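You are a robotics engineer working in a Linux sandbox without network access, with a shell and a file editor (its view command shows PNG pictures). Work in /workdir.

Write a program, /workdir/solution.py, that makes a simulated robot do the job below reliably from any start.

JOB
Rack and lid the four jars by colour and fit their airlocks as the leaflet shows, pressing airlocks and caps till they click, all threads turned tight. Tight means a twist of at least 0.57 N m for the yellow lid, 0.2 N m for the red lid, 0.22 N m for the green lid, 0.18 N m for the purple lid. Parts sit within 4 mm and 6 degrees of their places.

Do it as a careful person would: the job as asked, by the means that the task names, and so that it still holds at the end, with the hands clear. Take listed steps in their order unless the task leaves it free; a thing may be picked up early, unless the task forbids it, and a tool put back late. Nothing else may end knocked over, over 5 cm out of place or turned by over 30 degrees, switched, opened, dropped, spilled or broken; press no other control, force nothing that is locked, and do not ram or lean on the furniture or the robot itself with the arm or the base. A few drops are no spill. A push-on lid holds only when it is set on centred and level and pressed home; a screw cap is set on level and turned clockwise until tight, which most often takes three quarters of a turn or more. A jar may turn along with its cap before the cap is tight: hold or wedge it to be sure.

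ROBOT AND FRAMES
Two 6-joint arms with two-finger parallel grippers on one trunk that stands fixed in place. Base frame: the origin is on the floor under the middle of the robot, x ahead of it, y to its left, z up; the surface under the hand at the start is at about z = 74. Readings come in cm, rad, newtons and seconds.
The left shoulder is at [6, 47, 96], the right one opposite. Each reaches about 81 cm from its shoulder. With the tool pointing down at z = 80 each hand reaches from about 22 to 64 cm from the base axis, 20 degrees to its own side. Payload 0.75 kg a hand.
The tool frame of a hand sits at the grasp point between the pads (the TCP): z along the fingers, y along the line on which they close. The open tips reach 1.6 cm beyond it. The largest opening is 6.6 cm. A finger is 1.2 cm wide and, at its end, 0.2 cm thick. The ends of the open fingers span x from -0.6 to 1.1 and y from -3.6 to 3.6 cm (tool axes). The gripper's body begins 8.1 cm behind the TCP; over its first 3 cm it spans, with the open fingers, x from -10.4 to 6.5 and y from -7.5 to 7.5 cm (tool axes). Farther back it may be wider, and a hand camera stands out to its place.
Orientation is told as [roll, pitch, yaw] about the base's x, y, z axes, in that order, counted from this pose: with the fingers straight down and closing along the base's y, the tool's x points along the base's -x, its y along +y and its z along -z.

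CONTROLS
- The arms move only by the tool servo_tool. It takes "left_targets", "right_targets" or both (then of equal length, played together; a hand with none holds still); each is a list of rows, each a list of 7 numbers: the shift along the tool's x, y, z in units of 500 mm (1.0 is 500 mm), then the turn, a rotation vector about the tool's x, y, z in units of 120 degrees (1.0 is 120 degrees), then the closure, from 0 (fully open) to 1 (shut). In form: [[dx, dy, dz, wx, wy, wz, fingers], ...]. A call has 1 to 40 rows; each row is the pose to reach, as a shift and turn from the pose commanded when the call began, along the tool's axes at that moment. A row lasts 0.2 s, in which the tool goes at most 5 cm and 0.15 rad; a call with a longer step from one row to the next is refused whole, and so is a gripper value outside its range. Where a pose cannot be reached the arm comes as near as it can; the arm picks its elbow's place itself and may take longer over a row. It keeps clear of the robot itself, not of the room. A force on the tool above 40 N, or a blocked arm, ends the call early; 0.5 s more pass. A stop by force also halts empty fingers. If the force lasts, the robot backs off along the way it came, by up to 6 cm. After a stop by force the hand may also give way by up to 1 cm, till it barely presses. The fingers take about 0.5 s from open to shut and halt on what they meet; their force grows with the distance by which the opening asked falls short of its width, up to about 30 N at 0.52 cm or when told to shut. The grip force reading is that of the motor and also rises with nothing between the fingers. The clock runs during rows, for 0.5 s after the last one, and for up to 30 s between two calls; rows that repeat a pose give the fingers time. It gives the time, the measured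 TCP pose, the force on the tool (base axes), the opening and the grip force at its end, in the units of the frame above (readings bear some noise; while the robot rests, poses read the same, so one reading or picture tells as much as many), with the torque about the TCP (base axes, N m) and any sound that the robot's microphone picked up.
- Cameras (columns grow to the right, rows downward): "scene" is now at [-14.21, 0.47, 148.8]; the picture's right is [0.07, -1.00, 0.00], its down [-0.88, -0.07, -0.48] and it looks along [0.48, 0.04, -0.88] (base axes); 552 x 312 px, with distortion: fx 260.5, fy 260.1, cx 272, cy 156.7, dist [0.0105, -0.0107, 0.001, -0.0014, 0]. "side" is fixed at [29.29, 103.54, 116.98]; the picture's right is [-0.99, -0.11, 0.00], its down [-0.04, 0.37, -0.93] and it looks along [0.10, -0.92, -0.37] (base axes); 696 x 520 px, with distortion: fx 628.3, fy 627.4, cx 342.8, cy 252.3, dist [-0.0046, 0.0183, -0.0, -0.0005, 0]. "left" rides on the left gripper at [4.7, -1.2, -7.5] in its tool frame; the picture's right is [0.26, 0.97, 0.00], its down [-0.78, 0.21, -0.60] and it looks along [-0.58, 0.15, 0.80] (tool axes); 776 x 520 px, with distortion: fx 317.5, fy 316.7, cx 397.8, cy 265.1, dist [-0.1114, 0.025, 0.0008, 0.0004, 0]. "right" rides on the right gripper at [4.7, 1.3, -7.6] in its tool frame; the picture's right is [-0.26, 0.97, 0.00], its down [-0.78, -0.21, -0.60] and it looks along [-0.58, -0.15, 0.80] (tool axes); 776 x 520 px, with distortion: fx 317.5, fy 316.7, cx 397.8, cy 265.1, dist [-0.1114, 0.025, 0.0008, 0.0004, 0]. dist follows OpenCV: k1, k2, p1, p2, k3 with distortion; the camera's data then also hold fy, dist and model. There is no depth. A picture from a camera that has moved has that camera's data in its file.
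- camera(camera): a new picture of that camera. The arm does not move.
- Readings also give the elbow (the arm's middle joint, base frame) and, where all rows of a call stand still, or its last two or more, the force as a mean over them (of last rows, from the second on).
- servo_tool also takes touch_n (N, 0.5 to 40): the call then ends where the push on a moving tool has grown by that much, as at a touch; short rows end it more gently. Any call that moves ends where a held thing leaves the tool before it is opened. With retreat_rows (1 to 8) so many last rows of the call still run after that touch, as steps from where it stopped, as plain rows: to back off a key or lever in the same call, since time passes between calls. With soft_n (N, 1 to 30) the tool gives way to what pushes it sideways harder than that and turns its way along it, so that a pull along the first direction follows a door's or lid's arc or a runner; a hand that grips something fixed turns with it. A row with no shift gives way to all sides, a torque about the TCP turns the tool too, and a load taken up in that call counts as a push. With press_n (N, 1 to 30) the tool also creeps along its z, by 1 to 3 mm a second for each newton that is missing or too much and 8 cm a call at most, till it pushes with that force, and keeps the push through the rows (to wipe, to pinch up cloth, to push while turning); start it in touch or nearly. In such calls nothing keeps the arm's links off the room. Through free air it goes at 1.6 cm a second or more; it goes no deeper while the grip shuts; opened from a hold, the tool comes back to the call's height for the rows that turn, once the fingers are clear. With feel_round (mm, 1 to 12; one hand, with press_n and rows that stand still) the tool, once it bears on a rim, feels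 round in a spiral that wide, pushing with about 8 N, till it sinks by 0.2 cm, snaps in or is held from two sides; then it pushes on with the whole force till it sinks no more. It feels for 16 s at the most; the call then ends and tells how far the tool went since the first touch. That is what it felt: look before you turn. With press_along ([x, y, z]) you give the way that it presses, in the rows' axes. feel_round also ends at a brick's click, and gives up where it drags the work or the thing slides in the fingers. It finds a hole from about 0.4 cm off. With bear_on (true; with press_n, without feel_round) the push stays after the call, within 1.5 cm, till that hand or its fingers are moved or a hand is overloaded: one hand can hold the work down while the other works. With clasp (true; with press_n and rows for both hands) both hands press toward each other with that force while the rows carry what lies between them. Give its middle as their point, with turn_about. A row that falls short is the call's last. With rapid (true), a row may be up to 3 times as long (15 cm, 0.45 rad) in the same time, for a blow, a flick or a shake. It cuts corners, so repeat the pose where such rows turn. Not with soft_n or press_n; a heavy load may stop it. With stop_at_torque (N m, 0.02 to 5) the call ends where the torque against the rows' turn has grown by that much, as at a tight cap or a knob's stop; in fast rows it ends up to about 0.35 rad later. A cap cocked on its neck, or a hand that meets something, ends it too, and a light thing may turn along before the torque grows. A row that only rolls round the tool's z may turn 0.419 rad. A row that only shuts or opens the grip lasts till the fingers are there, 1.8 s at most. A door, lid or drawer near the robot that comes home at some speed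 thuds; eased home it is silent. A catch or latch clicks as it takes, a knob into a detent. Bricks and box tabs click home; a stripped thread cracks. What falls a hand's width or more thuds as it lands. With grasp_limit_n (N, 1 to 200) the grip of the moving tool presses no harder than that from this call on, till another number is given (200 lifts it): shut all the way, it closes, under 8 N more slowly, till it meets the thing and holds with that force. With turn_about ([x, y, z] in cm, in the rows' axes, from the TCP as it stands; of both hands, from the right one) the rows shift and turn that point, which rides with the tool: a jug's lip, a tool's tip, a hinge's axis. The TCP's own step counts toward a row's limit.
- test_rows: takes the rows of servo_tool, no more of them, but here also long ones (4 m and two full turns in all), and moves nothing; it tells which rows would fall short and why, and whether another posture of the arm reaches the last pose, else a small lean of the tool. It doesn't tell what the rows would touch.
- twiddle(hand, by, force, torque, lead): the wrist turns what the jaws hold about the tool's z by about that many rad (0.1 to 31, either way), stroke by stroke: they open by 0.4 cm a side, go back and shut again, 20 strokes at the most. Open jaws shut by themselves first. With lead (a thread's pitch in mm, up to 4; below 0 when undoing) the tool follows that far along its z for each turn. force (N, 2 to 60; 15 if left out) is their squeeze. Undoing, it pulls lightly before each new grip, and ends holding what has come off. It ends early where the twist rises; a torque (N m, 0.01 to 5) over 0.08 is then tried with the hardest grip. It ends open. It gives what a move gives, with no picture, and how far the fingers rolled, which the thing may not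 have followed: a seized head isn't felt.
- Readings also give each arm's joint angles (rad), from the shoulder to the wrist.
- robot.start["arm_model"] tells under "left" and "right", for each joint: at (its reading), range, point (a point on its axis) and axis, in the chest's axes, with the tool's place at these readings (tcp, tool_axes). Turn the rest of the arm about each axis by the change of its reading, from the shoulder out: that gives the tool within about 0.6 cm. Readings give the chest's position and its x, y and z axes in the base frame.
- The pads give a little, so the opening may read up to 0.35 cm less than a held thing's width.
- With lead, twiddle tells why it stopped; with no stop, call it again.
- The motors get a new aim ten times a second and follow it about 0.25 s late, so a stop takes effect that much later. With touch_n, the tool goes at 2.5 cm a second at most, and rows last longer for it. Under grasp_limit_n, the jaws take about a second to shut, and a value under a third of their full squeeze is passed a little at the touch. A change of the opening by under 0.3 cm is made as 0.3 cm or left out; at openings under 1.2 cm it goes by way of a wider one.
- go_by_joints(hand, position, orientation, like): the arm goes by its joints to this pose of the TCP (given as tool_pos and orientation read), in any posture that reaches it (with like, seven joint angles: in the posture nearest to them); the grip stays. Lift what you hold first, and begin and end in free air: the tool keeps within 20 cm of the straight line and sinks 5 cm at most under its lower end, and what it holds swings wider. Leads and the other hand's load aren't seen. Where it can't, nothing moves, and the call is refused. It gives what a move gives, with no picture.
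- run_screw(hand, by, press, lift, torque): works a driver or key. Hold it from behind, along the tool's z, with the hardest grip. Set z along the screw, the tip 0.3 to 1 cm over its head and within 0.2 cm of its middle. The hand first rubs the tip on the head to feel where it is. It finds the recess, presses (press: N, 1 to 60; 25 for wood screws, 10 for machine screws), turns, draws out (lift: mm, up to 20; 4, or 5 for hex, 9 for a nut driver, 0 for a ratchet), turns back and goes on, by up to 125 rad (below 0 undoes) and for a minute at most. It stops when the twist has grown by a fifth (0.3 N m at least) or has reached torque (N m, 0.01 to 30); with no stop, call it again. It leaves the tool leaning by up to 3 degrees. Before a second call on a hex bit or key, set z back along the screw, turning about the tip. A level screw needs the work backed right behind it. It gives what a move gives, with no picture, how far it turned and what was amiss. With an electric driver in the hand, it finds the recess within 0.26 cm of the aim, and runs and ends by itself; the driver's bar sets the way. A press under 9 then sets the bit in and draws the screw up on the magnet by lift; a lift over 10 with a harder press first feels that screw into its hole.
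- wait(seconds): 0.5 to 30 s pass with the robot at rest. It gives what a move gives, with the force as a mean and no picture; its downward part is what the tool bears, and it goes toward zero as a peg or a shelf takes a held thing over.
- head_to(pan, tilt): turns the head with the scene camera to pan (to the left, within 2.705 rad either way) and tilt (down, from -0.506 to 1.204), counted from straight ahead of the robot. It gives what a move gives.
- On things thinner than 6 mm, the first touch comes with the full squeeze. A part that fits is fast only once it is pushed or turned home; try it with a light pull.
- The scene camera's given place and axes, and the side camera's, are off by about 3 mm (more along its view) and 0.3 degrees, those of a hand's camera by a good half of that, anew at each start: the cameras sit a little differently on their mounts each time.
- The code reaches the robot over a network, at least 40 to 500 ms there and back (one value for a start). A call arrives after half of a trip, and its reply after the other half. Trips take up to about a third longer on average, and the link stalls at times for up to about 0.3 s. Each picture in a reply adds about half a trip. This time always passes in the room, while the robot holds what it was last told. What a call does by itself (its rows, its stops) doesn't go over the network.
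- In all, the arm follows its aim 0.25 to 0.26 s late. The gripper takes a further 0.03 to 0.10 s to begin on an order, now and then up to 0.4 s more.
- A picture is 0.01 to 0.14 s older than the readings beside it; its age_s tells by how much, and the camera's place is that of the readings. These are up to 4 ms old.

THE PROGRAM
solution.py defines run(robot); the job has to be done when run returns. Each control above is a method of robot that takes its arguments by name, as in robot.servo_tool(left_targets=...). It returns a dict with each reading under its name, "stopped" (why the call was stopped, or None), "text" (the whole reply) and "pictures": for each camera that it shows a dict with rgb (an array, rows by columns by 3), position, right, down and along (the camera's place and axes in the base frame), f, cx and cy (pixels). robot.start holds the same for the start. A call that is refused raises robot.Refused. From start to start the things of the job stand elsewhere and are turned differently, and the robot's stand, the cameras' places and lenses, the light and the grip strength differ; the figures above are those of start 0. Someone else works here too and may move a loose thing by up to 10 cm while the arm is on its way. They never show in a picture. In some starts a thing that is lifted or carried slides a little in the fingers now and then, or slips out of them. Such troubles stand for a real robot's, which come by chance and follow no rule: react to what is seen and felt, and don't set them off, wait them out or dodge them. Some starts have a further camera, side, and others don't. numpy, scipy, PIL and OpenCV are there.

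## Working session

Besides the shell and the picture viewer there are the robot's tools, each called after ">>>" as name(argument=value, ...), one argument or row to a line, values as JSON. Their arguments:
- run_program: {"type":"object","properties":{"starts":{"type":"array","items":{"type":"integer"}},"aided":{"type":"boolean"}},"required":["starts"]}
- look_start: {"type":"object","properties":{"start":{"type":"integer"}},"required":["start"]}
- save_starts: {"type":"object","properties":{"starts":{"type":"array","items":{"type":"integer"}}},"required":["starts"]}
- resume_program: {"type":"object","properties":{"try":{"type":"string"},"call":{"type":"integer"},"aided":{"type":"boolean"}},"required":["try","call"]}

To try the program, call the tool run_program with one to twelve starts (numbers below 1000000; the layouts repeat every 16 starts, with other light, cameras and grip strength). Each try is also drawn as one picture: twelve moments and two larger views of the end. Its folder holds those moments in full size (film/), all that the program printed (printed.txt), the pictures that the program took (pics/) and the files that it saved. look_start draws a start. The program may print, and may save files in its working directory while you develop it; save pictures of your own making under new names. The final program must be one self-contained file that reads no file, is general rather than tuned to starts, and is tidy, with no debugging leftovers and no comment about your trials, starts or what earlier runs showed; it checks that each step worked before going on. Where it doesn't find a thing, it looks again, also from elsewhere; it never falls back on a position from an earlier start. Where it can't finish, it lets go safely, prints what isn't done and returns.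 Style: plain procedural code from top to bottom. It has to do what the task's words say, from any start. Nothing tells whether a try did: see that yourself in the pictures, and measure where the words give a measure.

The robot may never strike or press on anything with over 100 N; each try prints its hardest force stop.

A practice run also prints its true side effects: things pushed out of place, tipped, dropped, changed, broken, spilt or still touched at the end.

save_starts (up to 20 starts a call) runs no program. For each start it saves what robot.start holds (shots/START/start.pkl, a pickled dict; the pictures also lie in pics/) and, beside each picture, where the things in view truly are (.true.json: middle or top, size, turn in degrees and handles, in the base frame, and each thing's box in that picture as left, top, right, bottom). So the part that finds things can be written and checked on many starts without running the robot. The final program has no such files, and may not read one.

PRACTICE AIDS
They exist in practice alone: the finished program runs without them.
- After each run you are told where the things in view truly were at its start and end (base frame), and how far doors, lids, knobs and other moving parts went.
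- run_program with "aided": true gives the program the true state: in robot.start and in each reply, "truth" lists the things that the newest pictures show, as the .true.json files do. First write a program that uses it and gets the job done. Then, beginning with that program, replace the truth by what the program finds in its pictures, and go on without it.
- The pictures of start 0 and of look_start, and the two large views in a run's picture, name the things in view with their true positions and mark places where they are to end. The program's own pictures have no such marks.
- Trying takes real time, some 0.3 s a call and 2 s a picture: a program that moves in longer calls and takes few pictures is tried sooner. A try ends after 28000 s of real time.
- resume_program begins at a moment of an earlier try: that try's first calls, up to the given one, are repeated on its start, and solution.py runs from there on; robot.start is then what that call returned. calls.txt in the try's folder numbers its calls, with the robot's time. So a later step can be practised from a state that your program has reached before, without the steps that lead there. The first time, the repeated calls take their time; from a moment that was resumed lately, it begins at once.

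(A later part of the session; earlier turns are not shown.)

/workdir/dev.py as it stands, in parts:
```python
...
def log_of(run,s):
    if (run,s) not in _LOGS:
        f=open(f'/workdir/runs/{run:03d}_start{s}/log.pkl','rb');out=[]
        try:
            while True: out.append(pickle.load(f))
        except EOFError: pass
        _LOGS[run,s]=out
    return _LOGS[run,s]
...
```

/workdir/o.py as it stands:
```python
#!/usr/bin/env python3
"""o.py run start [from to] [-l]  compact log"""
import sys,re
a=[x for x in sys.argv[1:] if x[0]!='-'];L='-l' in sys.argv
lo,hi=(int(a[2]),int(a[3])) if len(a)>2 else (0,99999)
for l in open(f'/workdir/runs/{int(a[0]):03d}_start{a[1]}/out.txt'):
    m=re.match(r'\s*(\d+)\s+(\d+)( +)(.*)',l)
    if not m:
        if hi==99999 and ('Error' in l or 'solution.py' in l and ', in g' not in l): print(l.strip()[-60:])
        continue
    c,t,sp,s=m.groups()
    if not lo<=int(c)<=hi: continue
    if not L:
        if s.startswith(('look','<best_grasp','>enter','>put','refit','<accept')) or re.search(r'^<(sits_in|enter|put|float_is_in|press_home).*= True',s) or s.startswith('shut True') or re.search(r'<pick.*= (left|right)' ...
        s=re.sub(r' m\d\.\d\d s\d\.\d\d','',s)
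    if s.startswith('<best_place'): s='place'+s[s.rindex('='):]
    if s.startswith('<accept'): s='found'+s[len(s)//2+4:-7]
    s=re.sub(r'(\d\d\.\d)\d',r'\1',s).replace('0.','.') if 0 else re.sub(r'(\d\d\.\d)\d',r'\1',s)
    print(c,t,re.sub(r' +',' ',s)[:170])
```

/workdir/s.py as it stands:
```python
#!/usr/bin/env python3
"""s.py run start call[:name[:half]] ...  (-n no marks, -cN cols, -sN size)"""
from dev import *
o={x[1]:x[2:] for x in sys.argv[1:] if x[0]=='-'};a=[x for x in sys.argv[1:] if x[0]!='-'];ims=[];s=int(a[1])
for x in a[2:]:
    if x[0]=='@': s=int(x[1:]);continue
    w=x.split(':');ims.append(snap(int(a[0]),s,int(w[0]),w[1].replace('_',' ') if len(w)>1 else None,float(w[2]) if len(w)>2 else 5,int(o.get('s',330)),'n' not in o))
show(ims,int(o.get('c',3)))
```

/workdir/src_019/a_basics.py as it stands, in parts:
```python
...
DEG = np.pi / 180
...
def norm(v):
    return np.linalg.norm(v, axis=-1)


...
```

View /workdir/v/a.png

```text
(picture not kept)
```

```bash
cd /workdir && grep -n -E "^ ?(109[0-9]|110[0-9]|112[5-9]|11[3-5][0-9]) " runs/019_start208/out.txt | cut -c1-170 | head -40; cat > t47.py <<'E'
exec(open("dev.py").read())
L=log_of(int(sys.argv[1]),int(sys.argv[2]));cams={x[0]:x for x in L if x[1]=='camera'};last=None
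for r in L:
    if r[1]=='look' and r[0]>=int(sys.argv[3]):
        t=r[3]['THINGS']['rack'];T=cams[r[0]][3]['truth'][0];p=t['pose']
        if last is None or norm(p[:3,3]-last)>.15 or r[0]>int(sys.argv[4]): print(r[0],r[2]['camera'],p[:3,3],'%.1f'%(np.arctan2(p[1,0],p[0,0])/DEG),'m%.2f s%.2f'%(t['match'],t['share']),T['name'],T['centre'],T['yaw']);last=p[:3,3]
E
python3 t47.py 19 208 60 1085
```

```text
759:1090 2185  look l  rack m0.81
760:1094 2196  look r  rack m0.83
761:1098 2207  look l  rack m0.77
762:1099 2207  look r  rack m0.86
763:1109 2232  look l  rack m0.04
764:1109 2232 >slide_rack (41.83,13.48,75.80)  1
783:1125 2279  look l  rack m0.02
784:1126 2279  look r  rack m0.49
785:1136 2308  look l  rack m0.04
786:1136 2308 >slide_rack (41.83,13.48,75.80)  1
787:1139 2317  look l  rack m0.02
788:1143 2328  look r  rack m0.00
789:1148 2341  look l  rack m0.03
790:1149 2341  look r  rack m0.26
791:1153 2353    !! None ['heard: thud, thud'] [[1.4, 0.2, 0.7], [-2.9, 2.0, -2.0]]
792:1158 2363  look l  rack m0.74
793:1159 2367 END [None, None, None, None] real 3686 cpu 137
794:1159 2367    rack(41.01,12.11,75.80) t0 m0.74 s0.42 None
795:1159 2367    board(40.01,45.37,74.48) t0 m0.98 s0.26 None
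796:1159 2367    holder(39.95,-20.47,74.48) t0 m0.80 s0.15 None
797:1159 2367    yellow lid(39.75,25.49,85.66) t1 m0.77 s0.72 err(0.04,0.18,-0.05) T0 yellow jar
798:1159 2367    red lid(40.90,16.62,85.58) t1 m0.83 s0.72 err(-0.01,0.01,-0.12) T0 red jar
799:1159 2367    green lid(42.14,7.85,85.61) t0 m0.00 s0.31 green jar
800:1159 2367    purple lid(43.55,-1.27,85.63) t0 m0.00 s0.00 purple jar
801:1159 2367    yellow jar(39.77,25.54,80.52) t0 m0.66 s0.56 err(0.06,0.23,0.01) T0 rack
802:1159 2367    red jar(40.90,16.63,80.48) t0 m0.84 s0.57 err(-0.01,0.02,-0.02) T0 rack
803:1159 2367    green jar(42.14,7.87,80.50) t0 m0.00 s0.00 rack
804:1159 2367    purple jar(43.55,-1.25,80.50) t0 m0.00 s0.00 err(0.24,0.13,-0.00) T0 rack
805:1159 2367    float 1(40.88,16.61,90.07) t0 m0.00 s0.00 err(-0.23,-0.10,-0.13) T0 airlock 2
806:1159 2367    float 2(42.11,7.84,90.11) t0 m0.00 s0.00 airlock 4
807:1159 2367    float 3(39.75,25.46,90.14) t0 m0.00 s0.00 err(0.04,-0.06,-0.06) T0 airlock 3
808:1159 2367    float 4(43.55,-1.27,90.13) t0 m0.00 s0.00 err(0.44,0.21,-0.08) T0 airlock 1
809:1159 2367    airlock 1(43.55,-1.28,88.68) t0 m0.00 s0.00 err(0.24,0.11,-0.03) T0 purple lid
810:1159 2367    airlock 2(40.88,16.62,88.62) t0 m0.88 s0.36 red lid
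811:1159 2367    airlock 3(39.76,25.46,88.69) t0 m0.79 s0.30 err(0.05,0.15,-0.01) T0 yellow lid
812:1159 2367    airlock 4(42.11,7.83,88.66) t0 m0.00 s0.18 green lid
813:1159 2367    cap 1(43.55,-1.26,92.85) t0 m0.00 s0.00 airlock 1
814:1159 2367    cap 2(39.74,25.45,92.90) t1 m0.93 s1.00 err(0.03,0.14,-0.00) T0 airlock 3
815:1159 2367    cap 3(42.11,7.85,92.85) t0 m0.01 s0.48 airlock 4
816:1159 2367    cap 4(40.90,16.61,92.85) t0 m0.89 s1.00 err(-0.01,-0.01,-0.05) T0 airlock 2
61 left [32.4 12.1 75.8] -88.8 m0.91 s0.15 jar rack [32.0, 11.7, 75.8] -89.0
862 left [32.31 12.21 75.84] -88.7 m0.81 s0.42 jar rack [32.0, 11.7, 75.8] -89.0
1086 right [32.29 12.11 75.84] -88.7 m0.82 s0.40 jar rack [32.0, 11.7, 75.8] -89.0
1090 left [32.28 12.11 75.84] -88.7 m0.81 s0.16 jar rack [32.0, 11.7, 75.8] -89.0
1094 right [32.29 12.14 75.84] -88.7 m0.83 s0.15 jar rack [32.0, 11.7, 75.8] -89.0
1098 left [41.45 13.4  75.8 ] -84.6 m0.77 s0.13 jar rack [41.0, 13.0, 75.8] -85.0
1099 right [41.3 13.4 75.8] -85.2 m0.86 s0.16 jar rack [41.0, 13.0, 75.8] -85.0
1109 left [38.   12.38 75.8 ] -123.0 m0.04 s0.65 jar rack [41.0, 13.0, 75.8] -85.0
1117 left [38.   12.38 75.8 ] -123.0 m0.00 s0.10 jar rack [41.0, 13.0, 75.8] -85.0
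1121 right [38.   12.38 75.8 ] -123.0 m0.00 s0.21 jar rack [41.0, 13.0, 75.8] -85.0
1125 left [41.83 13.48 75.8 ] -85.4 m0.02 s0.15 jar rack [41.2, 11.9, 75.8] -85.0
1126 right [41.44 14.07 75.8 ] -85.0 m0.49 s0.21 jar rack [41.2, 11.9, 75.8] -85.0
1136 left [38.   11.45 75.8 ] -126.0 m0.04 s0.65 jar rack [41.2, 11.9, 75.8] -85.0
1139 left [38.   11.45 75.8 ] -126.0 m0.02 s0.15 jar rack [41.2, 11.9, 75.8] -85.0
1143 right [38.   11.45 75.8 ] -126.0 m0.00 s0.06 jar rack [41.2, 11.9, 75.8] -85.0
1148 left [41.83 13.48 75.8 ] -85.4 m0.03 s0.15 jar rack [40.6, 11.8, 75.8] -83.0
1149 right [41.84 12.82 75.8 ] -85.5 m0.26 s0.04 jar rack [40.6, 11.8, 75.8] -83.0
1158 left [41.01 12.11 75.8 ] -82.1 m0.74 s0.42 jar rack [40.6, 11.8, 75.8] -83.0
```

```bash
cd /workdir && ./o.py 19 219 668 712 -l | cut -c1-200; ./s.py 19 219 687:float_1:4 690:float_1:4 @211 736:float_4:4 881:float_4:4 @222 794:float_4:4 797:float_4:4 -c3 -s380
```

```text
669 1097 shut True 2.0 33.3
671 1099 look r float 1(41.5,-28.6,80.5) t1 m0.87 s0.65 err(0.09,-0.01,0.05) T0 rack m0.00 in(0.76,-0.04,1.50)
671 1099 <pick float 1(41.5,-28.6,80.5) t1 m0.87 s0.65 err(0.09,-0.01,0.05) T0 = right
671 1099 place= 9.78 @airlock 1(32.7,21.5,93.7) t0 (32.5,20.7,95.2)
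671 1099 >put right float 1(41.5,-28.6,80.5) t1 m0.87 s0.65 err(0.09,-0.01,0.05) T0 @airlock 1(32.7,21.5,93.7) t0 (32.5,20.7,95.2) True
674 1109 look r float 1(32.4,21.6,97.7) t0 m0.94 s0.46 err(-0.03,-0.01,-0.05) T1 rack m0.00 in(0.76,-0.04,1.53)
674 1109 >enter right float 1(32.4,21.6,97.7) t0 m0.94 s0.46 err(-0.03,-0.01,-0.05) T1 @airlock 1(32.7,21.5,93.7) t0
676 1110 look r float 1(32.7,21.4,96.2) t0 m0.99 s0.45 err(-0.02,0.01,-0.12) T1 rack m0.00 in(0.75,-0.04,1.52)
678 1112 look r float 1(32.7,21.4,95.2) t0 m0.99 s0.51 err(-0.07,0.01,-0.12) T1 rack m0.00 in(0.75,-0.04,1.53)
684 1119 look r float 1(32.6,21.5,93.5) t0 m0.00 s0.00 err(-0.03,-0.05,-0.05) T0 rack m0.00 in(0.75,-0.04,1.53)
684 1119 <enter = True
687 1122 look r float 1(32.8,21.6,90.1) t0 m0.00 s0.00 err(0.11,0.09,-0.05) T0 rack m0.00
687 1122 <float_is_in right float 1(32.8,21.6,90.1) t0 m0.00 s0.00 err(0.11,0.09,-0.05) T0 @airlock 1(32.7,21.5,93.7) t0 = False
687 1122 >fit_one float
687 1122 <best_grasp float 1(32.8,21.6,90.1) t0 m0.00 s0.00 err(0.11,0.09,-0.05) T0 = grasp left g0 sl25 c0.8 o4.2
687 1122 <best_grasp float 2(41.4,-16.2,76.7) t1 m0.00 s0.00 err(0.08,0.05,-0.02) T0 = grasp right g0 sl55 c12.5 o4.2
687 1122 <best_grasp float 3(25.0,-29.4,75.0) t92 m0.00 s0.00 err(0.14,-0.15,-0.08) T90 = grasp right g0 sl-120 c21.7 o4.2
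687 1122 <best_grasp float 4(54.3,-37.6,75.7) t1 m0.86 s0.63 err(0.08,0.07,0.00) T0 = grasp right g0 sl55 c12.3 o4.2
687 1122 >bring float 1(32.8,21.6,90.1) t0 m0.00 s0.00 err(0.11,0.09,-0.05) T0 @airlock 1(32.8,21.6,93.7) t0 
687 1122 <best_grasp float 1(32.8,21.6,90.1) t0 m0.00 s0.00 err(0.11,0.09,-0.05) T0 = grasp left g0 sl25 c0.8 o4.2
691 1135 look l float 1(32.8,21.6,90.1) t0 m0.00 s0.00 err(0.14,0.14,-0.05) T0 rack m0.87
693 1136 look l float 1(32.8,21.6,90.1) t0 m0.00 s0.00 err(0.15,0.17,-0.05) T0 rack m0.91
696 1141 shut False 3.0 32.4
699 1144 look l float 1(32.8,21.6,90.1) t0 m0.00 s0.00 err(-0.25,0.08,-0.05) T0 rack m0.87
699 1144 <pick float 1(32.8,21.6,90.1) t0 m0.00 s0.00 err(-0.25,0.08,-0.05) T0 = None
699 1144 >fit_one float
699 1144 <best_grasp float 1(32.8,21.6,90.1) t0 m0.00 s0.00 err(-0.25,0.08,-0.05) T0 = grasp left g0 sl35 c1.4 o4.2
699 1144 <best_grasp float 2(41.4,-16.2,76.7) t1 m0.00 s0.00 err(0.12,0.13,-0.02) T0 = grasp right g0 sl55 c12.5 o4.2
699 1144 <best_grasp float 3(25.0,-29.4,75.0) t92 m0.00 s0.00 err(0.18,-0.05,-0.08) T90 = grasp right g0 sl-120 c21.7 o4.2
699 1144 <best_grasp float 4(54.3,-37.6,75.7) t1 m0.86 s0.63 err(0.12,0.15,0.00) T0 = grasp right g0 sl55 c12.3 o4.2
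699 1144 >bring float 1(32.8,21.6,90.1) t0 m0.00 s0.00 err(-0.25,0.08,-0.05) T0 @airlock 1(32.7,21.6,93.7) t0 
699 1144 <best_grasp float 1(32.8,21.6,90.1) t0 m0.00 s0.00 err(-0.25,0.08,-0.05) T0 = grasp left g0 sl35 c1.4 o4.2
701 1152 look l float 1(32.8,21.6,90.1) t0 m0.00 s0.00 err(-0.26,0.09,-0.05) T0 rack m0.97
703 1153 look l float 1(32.8,21.6,90.1) t0 m0.00 s0.00 err(-0.25,0.09,-0.05) T0 rack m0.98
705 1157 shut False 3.1 32.9
708 1160 look l float 1(32.8,21.6,90.1) t0 m0.00 s0.00 err(-0.26,0.20,-0.05) T0 rack m0.84
708 1160 <pick float 1(32.8,21.6,90.1) t0 m0.00 s0.00 err(-0.26,0.20,-0.05) T0 = None
708 1160 >fit_one float
708 1160 <best_grasp float 1(32.8,21.6,90.1) t0 m0.00 s0.00 err(-0.26,0.20,-0.05) T0 = grasp left g0 sl15 c1.6 o4.2
708 1160 <best_grasp float 2(41.4,-16.2,76.7) t1 m0.00 s0.00 err(0.11,0.15,-0.02) T0 = grasp right g0 sl55 c12.4 o4.2
708 1160 <best_grasp float 3(25.0,-29.4,75.0) t92 m0.00 s0.00 err(0.18,-0.04,-0.09) T90 = grasp right g0 sl-120 c21.7 o4.2
708 1160 <best_grasp float 4(54.3,-37.6,75.7) t1 m0.86 s0.63 = grasp right g0 sl55 c12.2 o4.2
708 1160 >bring float 1(32.8,21.6,90.1) t0 m0.00 s0.00 err(-0.26,0.20,-0.05) T0 @airlock 1(32.7,21.6,93.7) t0 
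708 1160 <best_grasp float 1(32.8,21.6,90.1) t0 m0.00 s0.00 err(-0.26,0.20,-0.05) T0 = grasp left g0 sl15 c1.6 o4.2
711 1169 look l float 1(32.8,21.6,90.1) t0 m0.00 s0.00 err(-0.26,0.20,-0.05) T0 rack m0.41
```

View /workdir/v/a.png

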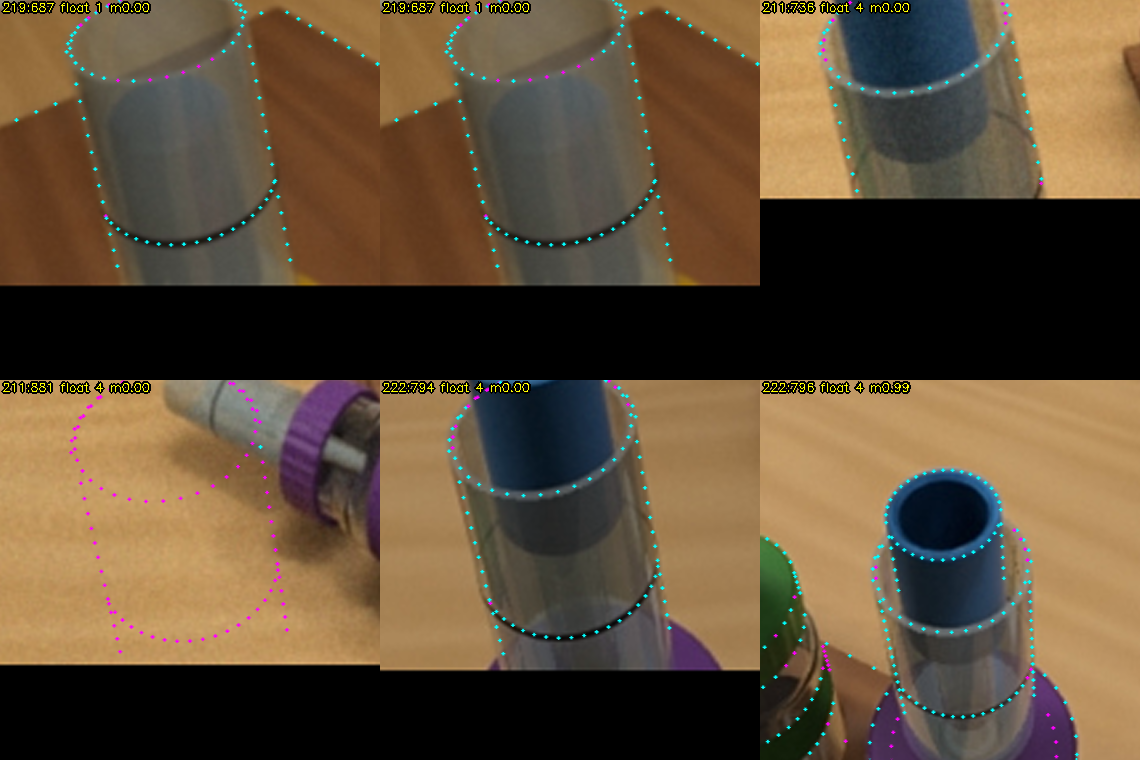

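```bash
cd /workdir && ./o.py 19 211 676 765 -l | grep -v -E "best_grasp float [123]|>fit_one|>bring" | cut -c1-180; ./o.py 19 211 812 882 -l | grep -v -E "best_grasp float [123]|>fit_one|>bring" | cut -c1-180
```

```text
677 1184 look r float 2(33.4,-3.35,90.1) t0 m0.00 s0.00 err(-0.03,-0.13,-0.04) T0 rack m0.87
677 1184 <float_is_in right float 2(33.4,-3.35,90.1) t0 m0.00 s0.00 err(-0.03,-0.13,-0.04) T0 @airlock 3(33.4,-3.31,93.7) t0 = True
677 1184 <best_grasp float 4(52.5,-45.7,75.2) t77 m0.00 s0.00 err(0.12,-0.23,0.16) T89 = grasp right g0 sl55 c10.6 o3.2
677 1184 <best_grasp float 4(52.5,-45.7,75.2) t77 m0.00 s0.00 err(0.12,-0.23,0.16) T89 = grasp right g0 sl55 c10.6 o3.2
679 1190 refit m0.19 (-0.42,0.55,0.65) float 4(52.1,-45.2,75.9) t74 m0.74 s1.00 err(-0.30,0.34,0.81) T89
679 1190 look r float 4(52.1,-45.2,75.9) t74 m0.74 s1.00 err(-0.30,0.34,0.81) T89 rack m0.00
679 1190 <best_grasp float 4(52.1,-45.2,75.9) t74 m0.74 s1.00 err(-0.30,0.34,0.81) T89 = grasp right g0 sl45 c4.7 o4.2
681 1193 refit m0.35 (0.92,-0.52,-1.59) float 4(53.0,-45.7,74.3) t90 m0.93 s1.00 err(0.62,-0.18,-0.79) T89
681 1193 look r float 4(53.0,-45.7,74.3) t90 m0.93 s1.00 err(0.62,-0.18,-0.79) T89 rack m0.00
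681 1193 <best_grasp float 4(53.0,-45.7,74.3) t90 m0.93 s1.00 err(0.62,-0.18,-0.79) T89 = grasp right g2 sl-135 c122.7 o4.5
683 1198 look r float 4(52.6,-45.5,74.9) t94 m0.81 s1.00 err(0.20,0.01,-0.23) T89 rack m0.00
685 1200 look r float 4(52.6,-45.5,74.9) t93 m0.78 s1.00 err(0.18,0.01,-0.22) T89 rack m0.00
690 1209 shut True 3.33 32.1
692 1211 look r float 4(52.3,-45.4,78.6) t93 m0.97 s0.30 err(0.02,0.09,-0.05) T89 rack m0.00 in(0.50,0.00,1.12)
692 1211 <pick float 4(52.3,-45.4,78.6) t93 m0.97 s0.30 err(0.02,0.09,-0.05) T89 = right
692 1211 place= 19.3 @None(43.0,-51.0,75.1) t90 (43.3,-50.6,76.2)
692 1211 >put right float 4(52.3,-45.4,78.6) t93 m0.97 s0.30 err(0.02,0.09,-0.05) T89 @None(43.0,-51.0,75.1) t90 (43.3,-50.6,76.2) False
694 1214 refit m0.01 (-0.22,1.16,-0.02) holder(44.1,-30.3,74.4) t0 m0.81 s0.18
694 1214 look r float 4(42.9,-50.8,77.3) t89 m0.97 s0.42 err(0.03,0.13,0.06) T93 rack m0.00 in(0.52,0.04,1.09)
696 1216 look r float 4(42.9,-50.9,76.2) t90 m0.96 s0.42 err(-0.01,0.09,0.12) T92 rack m0.00 in(0.52,0.05,1.08)
700 1222 look r float 4(43.0,-50.8,75.2) t88 m0.96 s1.00 err(0.08,0.16,0.07) T90 rack m0.00
700 1222 <best_grasp float 4(43.0,-50.8,75.2) t88 m0.96 s1.00 err(0.08,0.16,0.07) T90 = grasp right g0 sl45 c2.7 o4.2
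700 1222 <best_grasp float 4(43.0,-50.8,75.2) t88 m0.96 s1.00 err(0.08,0.16,0.07) T90 = grasp right g0 sl45 c2.7 o4.2
702 1227 refit m0.43 (-0.11,0.52,0.41) cap 3(38.8,-33.8,76.1) t2 m0.97 s0.30
702 1227 look r float 4(43.0,-50.8,75.1) t91 m0.93 s1.00 err(0.11,0.15,-0.02) T90 rack m0.00
704 1230 look r float 4(43.0,-50.9,75.1) t91 m0.92 s1.00 err(0.10,0.15,-0.01) T90 rack m0.00
708 1237 <reach_round right float 4(43.0,-50.9,75.1) t91 m0.92 s1.00 err(0.10,0.15,-0.01) T90 grasp right g0 sl45 c2.7 o4.2 = False
711 1240 look r float 4(43.0,-50.9,75.1) t91 m0.94 s1.00 err(0.10,0.14,-0.02) T90 rack m0.00
711 1240 <pick float 4(43.0,-50.9,75.1) t91 m0.94 s1.00 err(0.10,0.14,-0.02) T90 = None
711 1240 <best_grasp float 4(43.0,-50.9,75.1) t91 m0.94 s1.00 err(0.10,0.14,-0.02) T90 = grasp right g0 sl55 c7.1 o4.2
711 1240 <best_grasp float 4(43.0,-50.9,75.1) t91 m0.94 s1.00 err(0.10,0.14,-0.02) T90 = grasp right g0 sl55 c7.1 o4.2
713 1243 look r float 4(43.0,-50.9,75.1) t91 m0.93 s1.00 err(0.09,0.15,-0.02) T90 rack m0.00
715 1245 look r float 4(43.0,-50.9,75.1) t91 m0.95 s1.00 err(0.09,0.15,-0.01) T90 rack m0.00
718 1250 shut True 2.01 33.2
720 1252 look r float 4(42.9,-50.9,79.0) t90 m0.97 s0.59 err(-0.03,0.08,0.00) T90 rack m0.00 in(0.93,-0.01,1.47)
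720 1252 <pick float 4(42.9,-50.9,79.0) t90 m0.97 s0.59 err(-0.03,0.08,0.00) T90 = right
720 1252 place= 5.60 @airlock 4(33.4,-12.3,93.7) t0 (32.8,-12.5,95.3)
720 1252 >put right float 4(42.9,-50.9,79.0) t90 m0.97 s0.59 err(-0.03,0.08,0.00) T90 @airlock 4(33.4,-12.3,93.7) t0 (32.8,-12.5,95.3) True
723 1261 look r float 4(33.4,-12.1,97.4) t1 m0.90 s0.61 err(0.05,0.08,0.05) T179 rack m0.00 in(0.97,0.01,1.55)
723 1261 >enter right float 4(33.4,-12.1,97.4) t1 m0.90 s0.61 err(0.05,0.08,0.05) T179 @airlock 4(33.4,-12.3,93.7) t0
725 1263 look r float 4(33.4,-12.2,96.5) t1 m0.93 s0.67 err(0.07,0.07,0.02) T179 rack m0.00 in(0.97,0.01,1.59)
727 1265 look r float 4(33.3,-12.2,95.7) t0 m0.94 s0.67 err(0.16,0.08,0.08) T180 rack m0.00 in(0.96,0.01,1.60)
733 1273 look r float 4(33.3,-12.2,93.9) t1 m0.87 s0.28 err(0.13,0.01,0.08) T180 rack m0.00 in(0.96,0.02,1.61)
733 1273 <enter = True
736 1277 look r float 4(33.4,-12.4,90.2) t0 m0.00 s0.00 rack m0.00
736 1277 <float_is_in right float 4(33.3,-12.3,93.3) t1 m0.00 s0.00 err(0.02,0.05,0.05) T180 @airlock 4(33.4,-12.3,93.7) t0 = False
736 1277 <best_grasp float 4(33.3,-12.3,93.3) t1 m0.00 s0.00 err(0.02,0.05,0.05) T180 = grasp right g0 sl25 c0.1 o4.2
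736 1277 <best_grasp float 4(33.3,-12.3,93.3) t1 m0.00 s0.00 err(0.02,0.05,0.05) T180 = grasp right g0 sl25 c0.1 o4.2
738 1282 look r float 4(33.3,-12.3,93.3) t0 m0.97 s0.67 err(-0.02,0.07,-0.00) T180 rack m0.85
740 1284 look r float 4(33.3,-12.3,93.3) t0 m0.97 s0.69 err(-0.05,0.05,0.03) T180 rack m0.90
743 1288 !! stopped in row 1 (right hand): the held thing left the tool; the commanded pose is now the measured one [] [[-0.2, -0.2, -0.9], [0.4, 1.0, 1.5]]
743 1290 shut True 2.11 33.1
745 1292 refit m0.66 (0.99,1.54,-1.07) float 4(34.2,-10.5,95.7) t7 m0.80 s0.40 err(1.05,1.63,-1.04) T177
745 1292 look r float 4(34.2,-10.5,95.7) t7 m0.80 s0.40 err(1.05,1.63,-1.04) T177 rack m0.87 in(-0.85,-0.03,3.55)
745 1292 <pick float 4(34.2,-10.5,95.7) t7 m0.80 s0.40 err(1.05,1.63,-1.04) T177 = right
745 1292 place= 0.51 @airlock 4(33.4,-12.4,93.7) t0 (32.0,-13.6,96.8)
745 1292 >put right float 4(34.2,-10.5,95.7) t7 m0.80 s0.40 err(1.05,1.63,-1.04) T177 @airlock 4(33.4,-12.4,93.7) t0 (32.0,-13.6,96.8) True
747 1295 refit m0.11 (-0.61,0.84,0.08) cap 4(38.3,-21.9,75.7) t1 m0.94 s0.96 err(-0.03,0.09,0.16) T0
747 1295 look r float 4(33.2,-12.4,96.9) t1 m0.72 s0.43 err(1.30,1.20,-1.35) T172 rack m0.81 in(-0.84,-0.02,3.56)
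747 1295 >enter right float 4(33.2,-12.4,96.9) t1 m0.72 s0.43 err(1.30,1.20,-1.35) T172 @airlock 4(33.4,-12.4,93.7) t0
749 1297 look r float 4(33.3,-12.3,96.4) t0 m0.68 s0.43 err(1.31,1.18,-1.27) T173 rack m0.83 in(-0.85,-0.03,3.56)
751 1299 look r float 4(33.4,-12.4,95.3) t1 m0.74 s0.41 err(1.33,1.19,-1.25) T173 rack m0.84 in(-0.85,-0.06,3.56)
753 1302 look r float 4(33.9,-12.2,94.8) t2 m0.73 s0.44 err(1.46,1.16,-1.22) T175 rack m0.85 in(-0.89,-0.15,3.58)
756 1306 refit m0.55 (-1.07,-0.83,0.73) float 4(32.4,-13.4,96.8) t13 m0.96 s0.46 err(0.42,0.28,-0.53) T173
756 1306 look r float 4(32.4,-13.4,96.8) t13 m0.96 s0.46 err(0.42,0.28,-0.53) T173 rack m0.84 in(0.18,-0.05,2.48)
758 1308 refit m0.51 (-0.37,-0.26,0.40) float 4(33.0,-12.5,96.0) t4 m0.69 s0.54 err(0.14,0.15,0.00) T174
758 1308 look r float 4(33.0,-12.5,96.0) t4 m0.69 s0.54 err(0.14,0.15,0.00) T174 rack m0.89 in(0.36,-0.00,1.90)
763 1316 look r float 4(33.5,-11.8,95.8) t2 m0.66 s0.48 err(0.10,0.15,-0.05) T176 rack m0.87 in(0.35,-0.02,1.90)
813 1387 look r float 4(33.5,-11.8,96.0) t3 m0.65 s0.52 err(0.08,0.17,0.01) T175 rack m0.90 in(0.37,0.01,1.84)
814 1389 <enter = False
814 1389 place= 12.3 @None(46.0,-6.00,75.7) t0 (46.0,-6.73,77.4)
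814 1389 >put right float 4(33.5,-11.9,96.1) t2 m0.65 s0.52 err(0.17,0.19,-0.04) T175 @None(46.0,-6.00,75.7) t0 (46.0,-6.73,77.4) False
816 1394 look r float 4(45.7,-6.06,78.3) t1 m0.97 s0.57 err(0.01,0.25,0.01) T178 rack m0.92 in(0.37,-0.01,1.85)
818 1396 look r float 4(45.9,-5.96,77.0) t0 m0.99 s0.56 err(0.10,0.25,0.02) T178 rack m0.93 in(0.37,-0.01,1.86)
822 1402 look r float 4(45.9,-5.87,75.7) t179 m0.99 s1.00 rack m0.91
822 1402 <best_grasp float 4(45.9,-5.87,75.7) t179 m0.99 s1.00 = grasp right g1 sl-135 c20.9 o4.2
824 1406 look r rack m0.95
824 1406 <best_grasp float 4(45.9,-5.99,75.6) t175 m0.88 s1.00 = grasp right g1 sl-135 c21.3 o4.2
826 1409 look r float 4(45.9,-6.02,75.8) t175 m0.93 s1.00 rack m0.92
828 1411 look r float 4(45.9,-6.00,75.8) t175 m0.93 s1.00 rack m0.95
830 1415 <reach_round right float 4(45.9,-6.00,75.8) t175 m0.93 s1.00 grasp right g1 sl-135 c21.3 o4.2 = False
833 1418 look r float 4(45.9,-5.99,75.8) t175 m0.97 s0.75 rack m0.87
833 1418 <pick float 4(45.9,-5.99,75.8) t175 m0.97 s0.75 = None
833 1418 <best_grasp float 4(45.9,-5.99,75.8) t175 m0.97 s0.75 = grasp right g0 sl-135 c21.4 o4.2
833 1418 <best_grasp float 4(45.9,-5.99,75.8) t175 m0.97 s0.75 = grasp right g0 sl-135 c21.4 o4.2
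835 1422 look r float 4(45.9,-5.97,75.8) t176 m0.92 s1.00 rack m0.96
837 1424 look r float 4(45.9,-5.95,75.7) t176 m0.91 s1.00 rack m0.98
842 1433 shut True 2.01 33.1
844 1434 refit m0.21 (0.01,0.48,-0.19) float 4(45.8,-5.31,79.0) t174 m0.91 s0.34 err(0.01,0.92,-0.05) T180
844 1434 look r float 4(45.8,-5.31,79.0) t174 m0.91 s0.34 err(0.01,0.92,-0.05) T180 rack m0.99 in(-0.44,-0.03,1.21)
844 1434 <pick float 4(45.8,-5.31,79.0) t174 m0.91 s0.34 err(0.01,0.92,-0.05) T180 = right
844 1434 place= 19.2 @None(43.0,-51.0,75.1) t90 (43.2,-51.2,76.3)
844 1434 >put right float 4(45.8,-5.31,79.0) t174 m0.91 s0.34 err(0.01,0.92,-0.05) T180 @None(43.0,-51.0,75.1) t90 (43.2,-51.2,76.3) False
847 1444 refit m0.77 (0.02,0.06,0.71) float 4(42.8,-51.0,78.4) t98 m0.99 s0.52 err(-0.06,0.06,-0.07) T96
847 1444 look r float 4(42.8,-51.0,78.4) t98 m0.99 s0.52 err(-0.06,0.06,-0.07) T96 rack m0.00 in(0.00,0.01,0.62)
847 1444 place= 21.3 @None(43.0,-51.0,75.1) t90 (43.2,-51.3,75.5)
847 1444 >put right float 4(42.8,-51.0,78.4) t98 m0.99 s0.52 err(-0.06,0.06,-0.07) T96 @None(43.0,-51.0,75.1) t90 (43.2,-51.3,75.5) False
849 1446 look r float 4(42.9,-50.9,77.7) t90 m0.95 s0.52 err(-0.10,0.09,-0.10) T88 rack m0.00 in(-0.00,0.01,0.63)
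851 1448 look r float 4(43.0,-51.0,76.1) t90 m0.96 s0.52 err(-0.07,0.07,-0.06) T88 rack m0.00 in(-0.00,0.01,0.64)
855 1453 look r float 4(42.7,-51.5,75.0) t90 m0.98 s1.00 err(0.03,0.09,-0.10) T89 rack m0.00
855 1453 <best_grasp float 4(42.7,-51.5,75.0) t90 m0.98 s1.00 err(0.03,0.09,-0.10) T89 = grasp right g0 sl45 c5.4 o4.2
855 1453 <best_grasp float 4(42.7,-51.5,75.0) t90 m0.98 s1.00 err(0.03,0.09,-0.10) T89 = grasp right g0 sl45 c5.4 o4.2
858 1464 look r float 4(42.7,-51.5,75.1) t91 m0.88 s1.00 err(0.08,0.08,-0.02) T89 rack m0.00
860 1466 look r float 4(42.7,-51.5,75.1) t91 m0.88 s1.00 err(0.08,0.08,0.00) T89 rack m0.00
865 1473 shut True 2.02 33.0
867 1475 look r float 4(42.8,-50.8,78.7) t88 m0.94 s0.52 err(0.02,0.11,0.11) T86 rack m0.00 in(0.69,0.04,1.80)
867 1475 <pick float 4(42.8,-50.8,78.7) t88 m0.94 s0.52 err(0.02,0.11,0.11) T86 = right
867 1475 place= 1.89 @airlock 4(33.4,-12.3,93.7) t0 (32.7,-12.5,95.5)
867 1475 >put right float 4(42.8,-50.8,78.7) t88 m0.94 s0.52 err(0.02,0.11,0.11) T86 @airlock 4(33.4,-12.3,93.7) t0 (32.7,-12.5,95.5) True
870 1484 look r float 4(33.4,-12.2,97.5) t0 m0.91 s0.67 err(0.03,0.05,0.04) T1 rack m0.00 in(0.68,0.04,1.83)
870 1484 >enter right float 4(33.4,-12.2,97.5) t0 m0.91 s0.67 err(0.03,0.05,0.04) T1 @airlock 4(33.4,-12.3,93.7) t0
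872 1486 look r float 4(33.4,-12.2,96.5) t1 m0.94 s0.67 err(0.09,0.15,0.02) T2 rack m0.00 in(0.68,0.04,1.84)
874 1487 look r float 4(33.4,-12.3,95.7) t1 m0.94 s0.65 err(0.08,0.10,0.05) T2 rack m0.00 in(0.68,0.04,1.84)
878 1493 look r float 4(33.2,-12.4,93.9) t0 m0.86 s0.39 err(0.05,0.17,-0.02) T2 rack m0.00 in(0.68,0.04,1.85)
878 1493 <enter = True
879 1493 !! None ['heard: thud'] [[-0.2, -0.5, 0.5], [-0.5, -1.7, -2.5]]
881 1497 look r float 4(33.3,-12.4,90.2) t0 m0.00 s0.00 rack m0.00
881 1497 <float_is_in right float 4(33.3,-12.4,90.2) t0 m0.00 s0.00 @airlock 4(33.4,-12.3,93.7) t0 = False
881 1497 <best_grasp float 4(33.3,-12.4,90.2) t0 m0.00 s0.00 = grasp right g0 sl25 c0.7 o4.2
881 1497 <best_grasp float 4(33.3,-12.4,90.2) t0 m0.00 s0.00 = grasp right g0 sl25 c0.7 o4.2
```

```bash
cd /workdir && cat > t48.py <<'E'
exec(open("dev.py").read())
L=log_of(int(sys.argv[1]),int(sys.argv[2]))
for r in L:
    if r[1] in('camera','servo_tool') and int(sys.argv[3])<=r[0]<=int(sys.argv[4]):
        d=r[3];h=sys.argv[5];print(r[0],r[1][:3],d.get('t'),d.get(h+'_tool_pos'),d.get(h+'_ft_force'),d.get(h+'_grip_width'),[(x['name'][-5:],x['centre'],x['tilt']) for x in d.get('truth',[]) if any(k in x['name'] for k in sys.argv[7:]) and abs(x['centre'][1]-float(sys.argv[6]))<7.5])
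E
python3 t48.py 19 211 874 883 right -13 purple float airl; ./s.py 19 211 874 878 881 -c2 -s400
```

```text
874 cam None None None None [('d jar', [45.8, -20.1, 77.7], 91), ('float', [33.4, -12.0, 95.7], 2)]
875 ser 1489.3 [32.82, -12.25, 97.11] [-1.5, -5.4, -2.5] 2.02 [('d jar', [45.8, -20.1, 77.7], 91), ('float', [33.3, -12.1, 95.3], 2)]
876 ser 1491.1 [32.93, -12.24, 96.25] [2.3, 0.8, 0.0] 2.02 [('d jar', [45.8, -20.1, 77.7], 91), ('float', [33.4, -12.1, 94.4], 2)]
877 ser 1493.0 [32.8, -12.23, 95.68] [-1.1, -2.5, -1.7] 2.02 [('d jar', [45.8, -20.1, 77.7], 91), ('float', [33.2, -12.1, 93.8], 1)]
878 cam None None None None [('d jar', [45.8, -20.1, 77.7], 91), ('float', [33.3, -12.1, 93.9], 2)]
879 ser 1494.5 [32.82, -12.22, 95.7] [-0.5, -1.7, -2.5] 3.33 [('d jar', [45.8, -20.1, 77.7], 91), ('float', [33.4, -12.0, 76.7], 0)]
880 ser 1496.8 [30.17, -12.91, 101.4] [0.4, 1.2, -3.8] 3.33 [('d jar', [45.8, -20.1, 77.7], 91), ('float', [33.4, -12.0, 76.7], 0)]
881 cam None None None None [('d jar', [45.8, -20.1, 77.7], 91), ('float', [33.4, -12.0, 76.7], 0)]
882 ser 1502.2 [32.83, -14.08, 98.17] [-5.6, -4.2, -5.2] 6.6 [('d jar', [45.8, -20.1, 77.7], 91), ('float', [33.4, -12.0, 76.7], 0)]
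883 cam None None None None [('d jar', [45.8, -20.1, 77.7], 91), ('float', [33.4, -12.0, 76.7], 0)]
```

View /workdir/v/a.png

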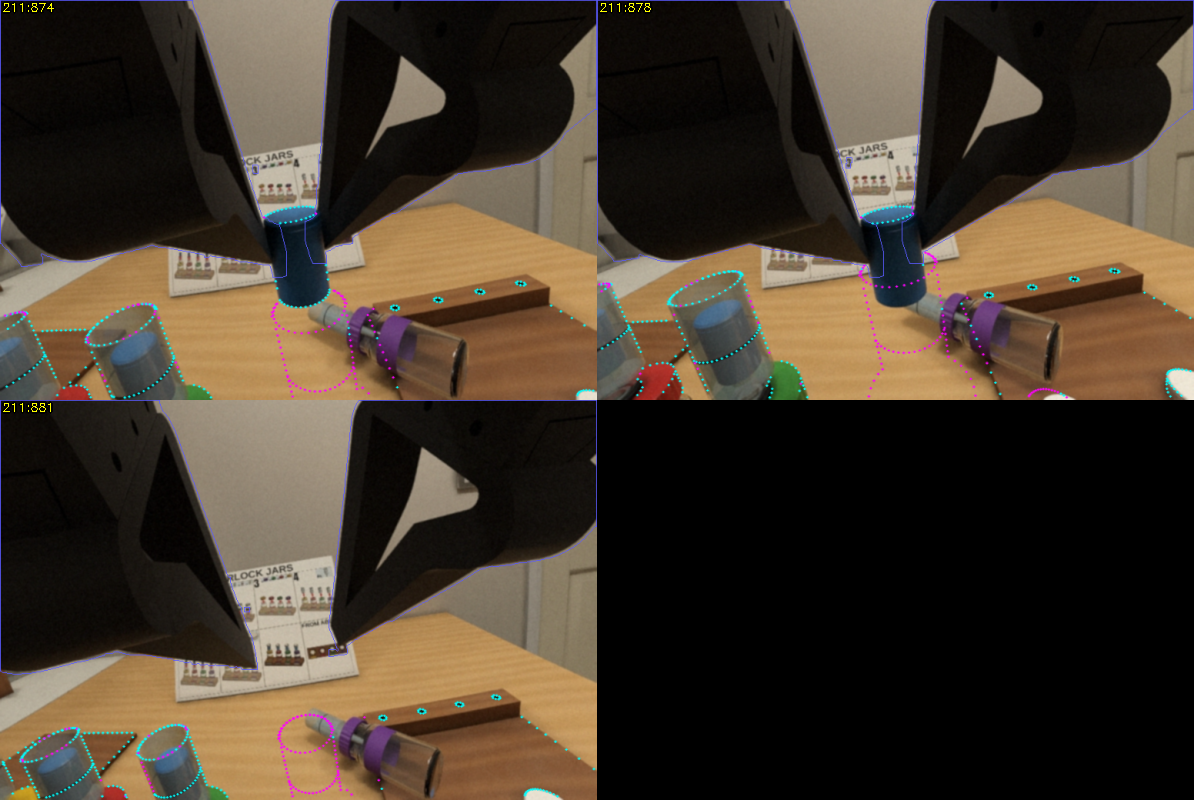

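```bash
cd /workdir && python3 t48.py 19 211 740 757 right -13 "purple b" float | cut -c1-200; ./s.py 19 211 745:float_4:4 679:float_4:3 681:float_4:3 683:float_4:3 685:float_4:3 700:float_4:3 702:float_4:3 704:float_4:3 713:float_4:3 720:float_4:3 723:float_4:3 844:float_4:3 -c4 -s290
```

```text
740 cam None None None None [('d jar', [33.5, -12.0, 80.5], 0), ('float', [33.4, -11.9, 93.3], 180)]
741 ser 1286.4 [33.24, -12.19, 97.35] [1.3, 1.0, 0.5] 4.2 [('d jar', [33.5, -12.0, 80.5], 0), ('float', [33.4, -11.9, 93.3], 180)]
742 ser 1288.2 [33.16, -12.2, 94.8] [1.6, 1.1, 1.2] 4.2 [('d jar', [33.5, -12.0, 80.5], 0), ('float', [33.4, -11.9, 93.3], 180)]
743 ser 1290.3 [33.23, -12.12, 94.9] [0.4, 1.0, 1.5] 2.11 [('d jar', [33.3, -11.8, 80.6], 2), ('float', [33.3, -11.6, 93.4], 177)]
744 ser 1292.2 [33.19, -12.21, 98.34] [-0.1, -0.3, -6.3] 2.09 [('d jar', [33.8, -12.3, 84.0], 5), ('float', [33.2, -11.7, 96.8], 177)]
745 cam None None None None [('d jar', [33.8, -12.3, 84.0], 5), ('float', [33.2, -11.7, 96.8], 177)]
746 ser 1294.8 [32.12, -13.51, 99.9] [1.6, 0.4, -3.0] 2.09 [('d jar', [31.8, -15.5, 85.5], 12), ('float', [32.0, -13.2, 98.3], 172)]
747 cam None None None None [('d jar', [31.8, -15.5, 85.5], 12), ('float', [32.0, -13.2, 98.3], 172)]
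748 ser 1297.0 [32.22, -13.43, 99.34] [1.7, 1.2, -0.3] 2.09 [('d jar', [31.9, -15.2, 85.0], 11), ('float', [32.1, -13.1, 97.7], 173)]
749 cam None None None None [('d jar', [31.9, -15.2, 85.0], 11), ('float', [32.1, -13.1, 97.7], 173)]
750 ser 1299.2 [32.19, -13.5, 98.23] [1.6, 1.3, -1.1] 2.09 [('d jar', [31.9, -15.3, 83.9], 11), ('float', [32.1, -13.2, 96.6], 173)]
751 cam None None None None [('d jar', [31.9, -15.3, 83.9], 11), ('float', [32.1, -13.2, 96.6], 173)]
752 ser 1302.0 [32.53, -13.26, 97.62] [8.2, 9.3, 10.0] 2.09 [('d jar', [32.1, -15.1, 83.3], 11), ('float', [32.5, -12.9, 96.0], 175)]
753 cam None None None None [('d jar', [32.1, -15.1, 83.3], 11), ('float', [32.5, -12.9, 96.0], 175)]
754 ser 1304.5 [32.43, -13.32, 98.96] [0.9, 0.1, -5.1] 2.09 [('d jar', [32.0, -14.8, 84.6], 10), ('float', [32.4, -13.0, 97.3], 174)]
755 ser 1305.7 [32.06, -13.55, 99.0] [0.8, 0.5, -3.5] 2.04 [('d jar', [31.8, -15.2, 83.3], 7), ('float', [32.0, -13.3, 97.3], 173)]
756 cam None None None None [('d jar', [31.8, -15.2, 83.3], 7), ('float', [32.0, -13.3, 97.3], 173)]
757 ser 1308.2 [32.66, -12.63, 97.57] [1.8, 0.8, -1.8] 2.04 [('d jar', [32.1, -14.6, 83.3], 12), ('float', [32.9, -12.2, 96.0], 174)]
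```

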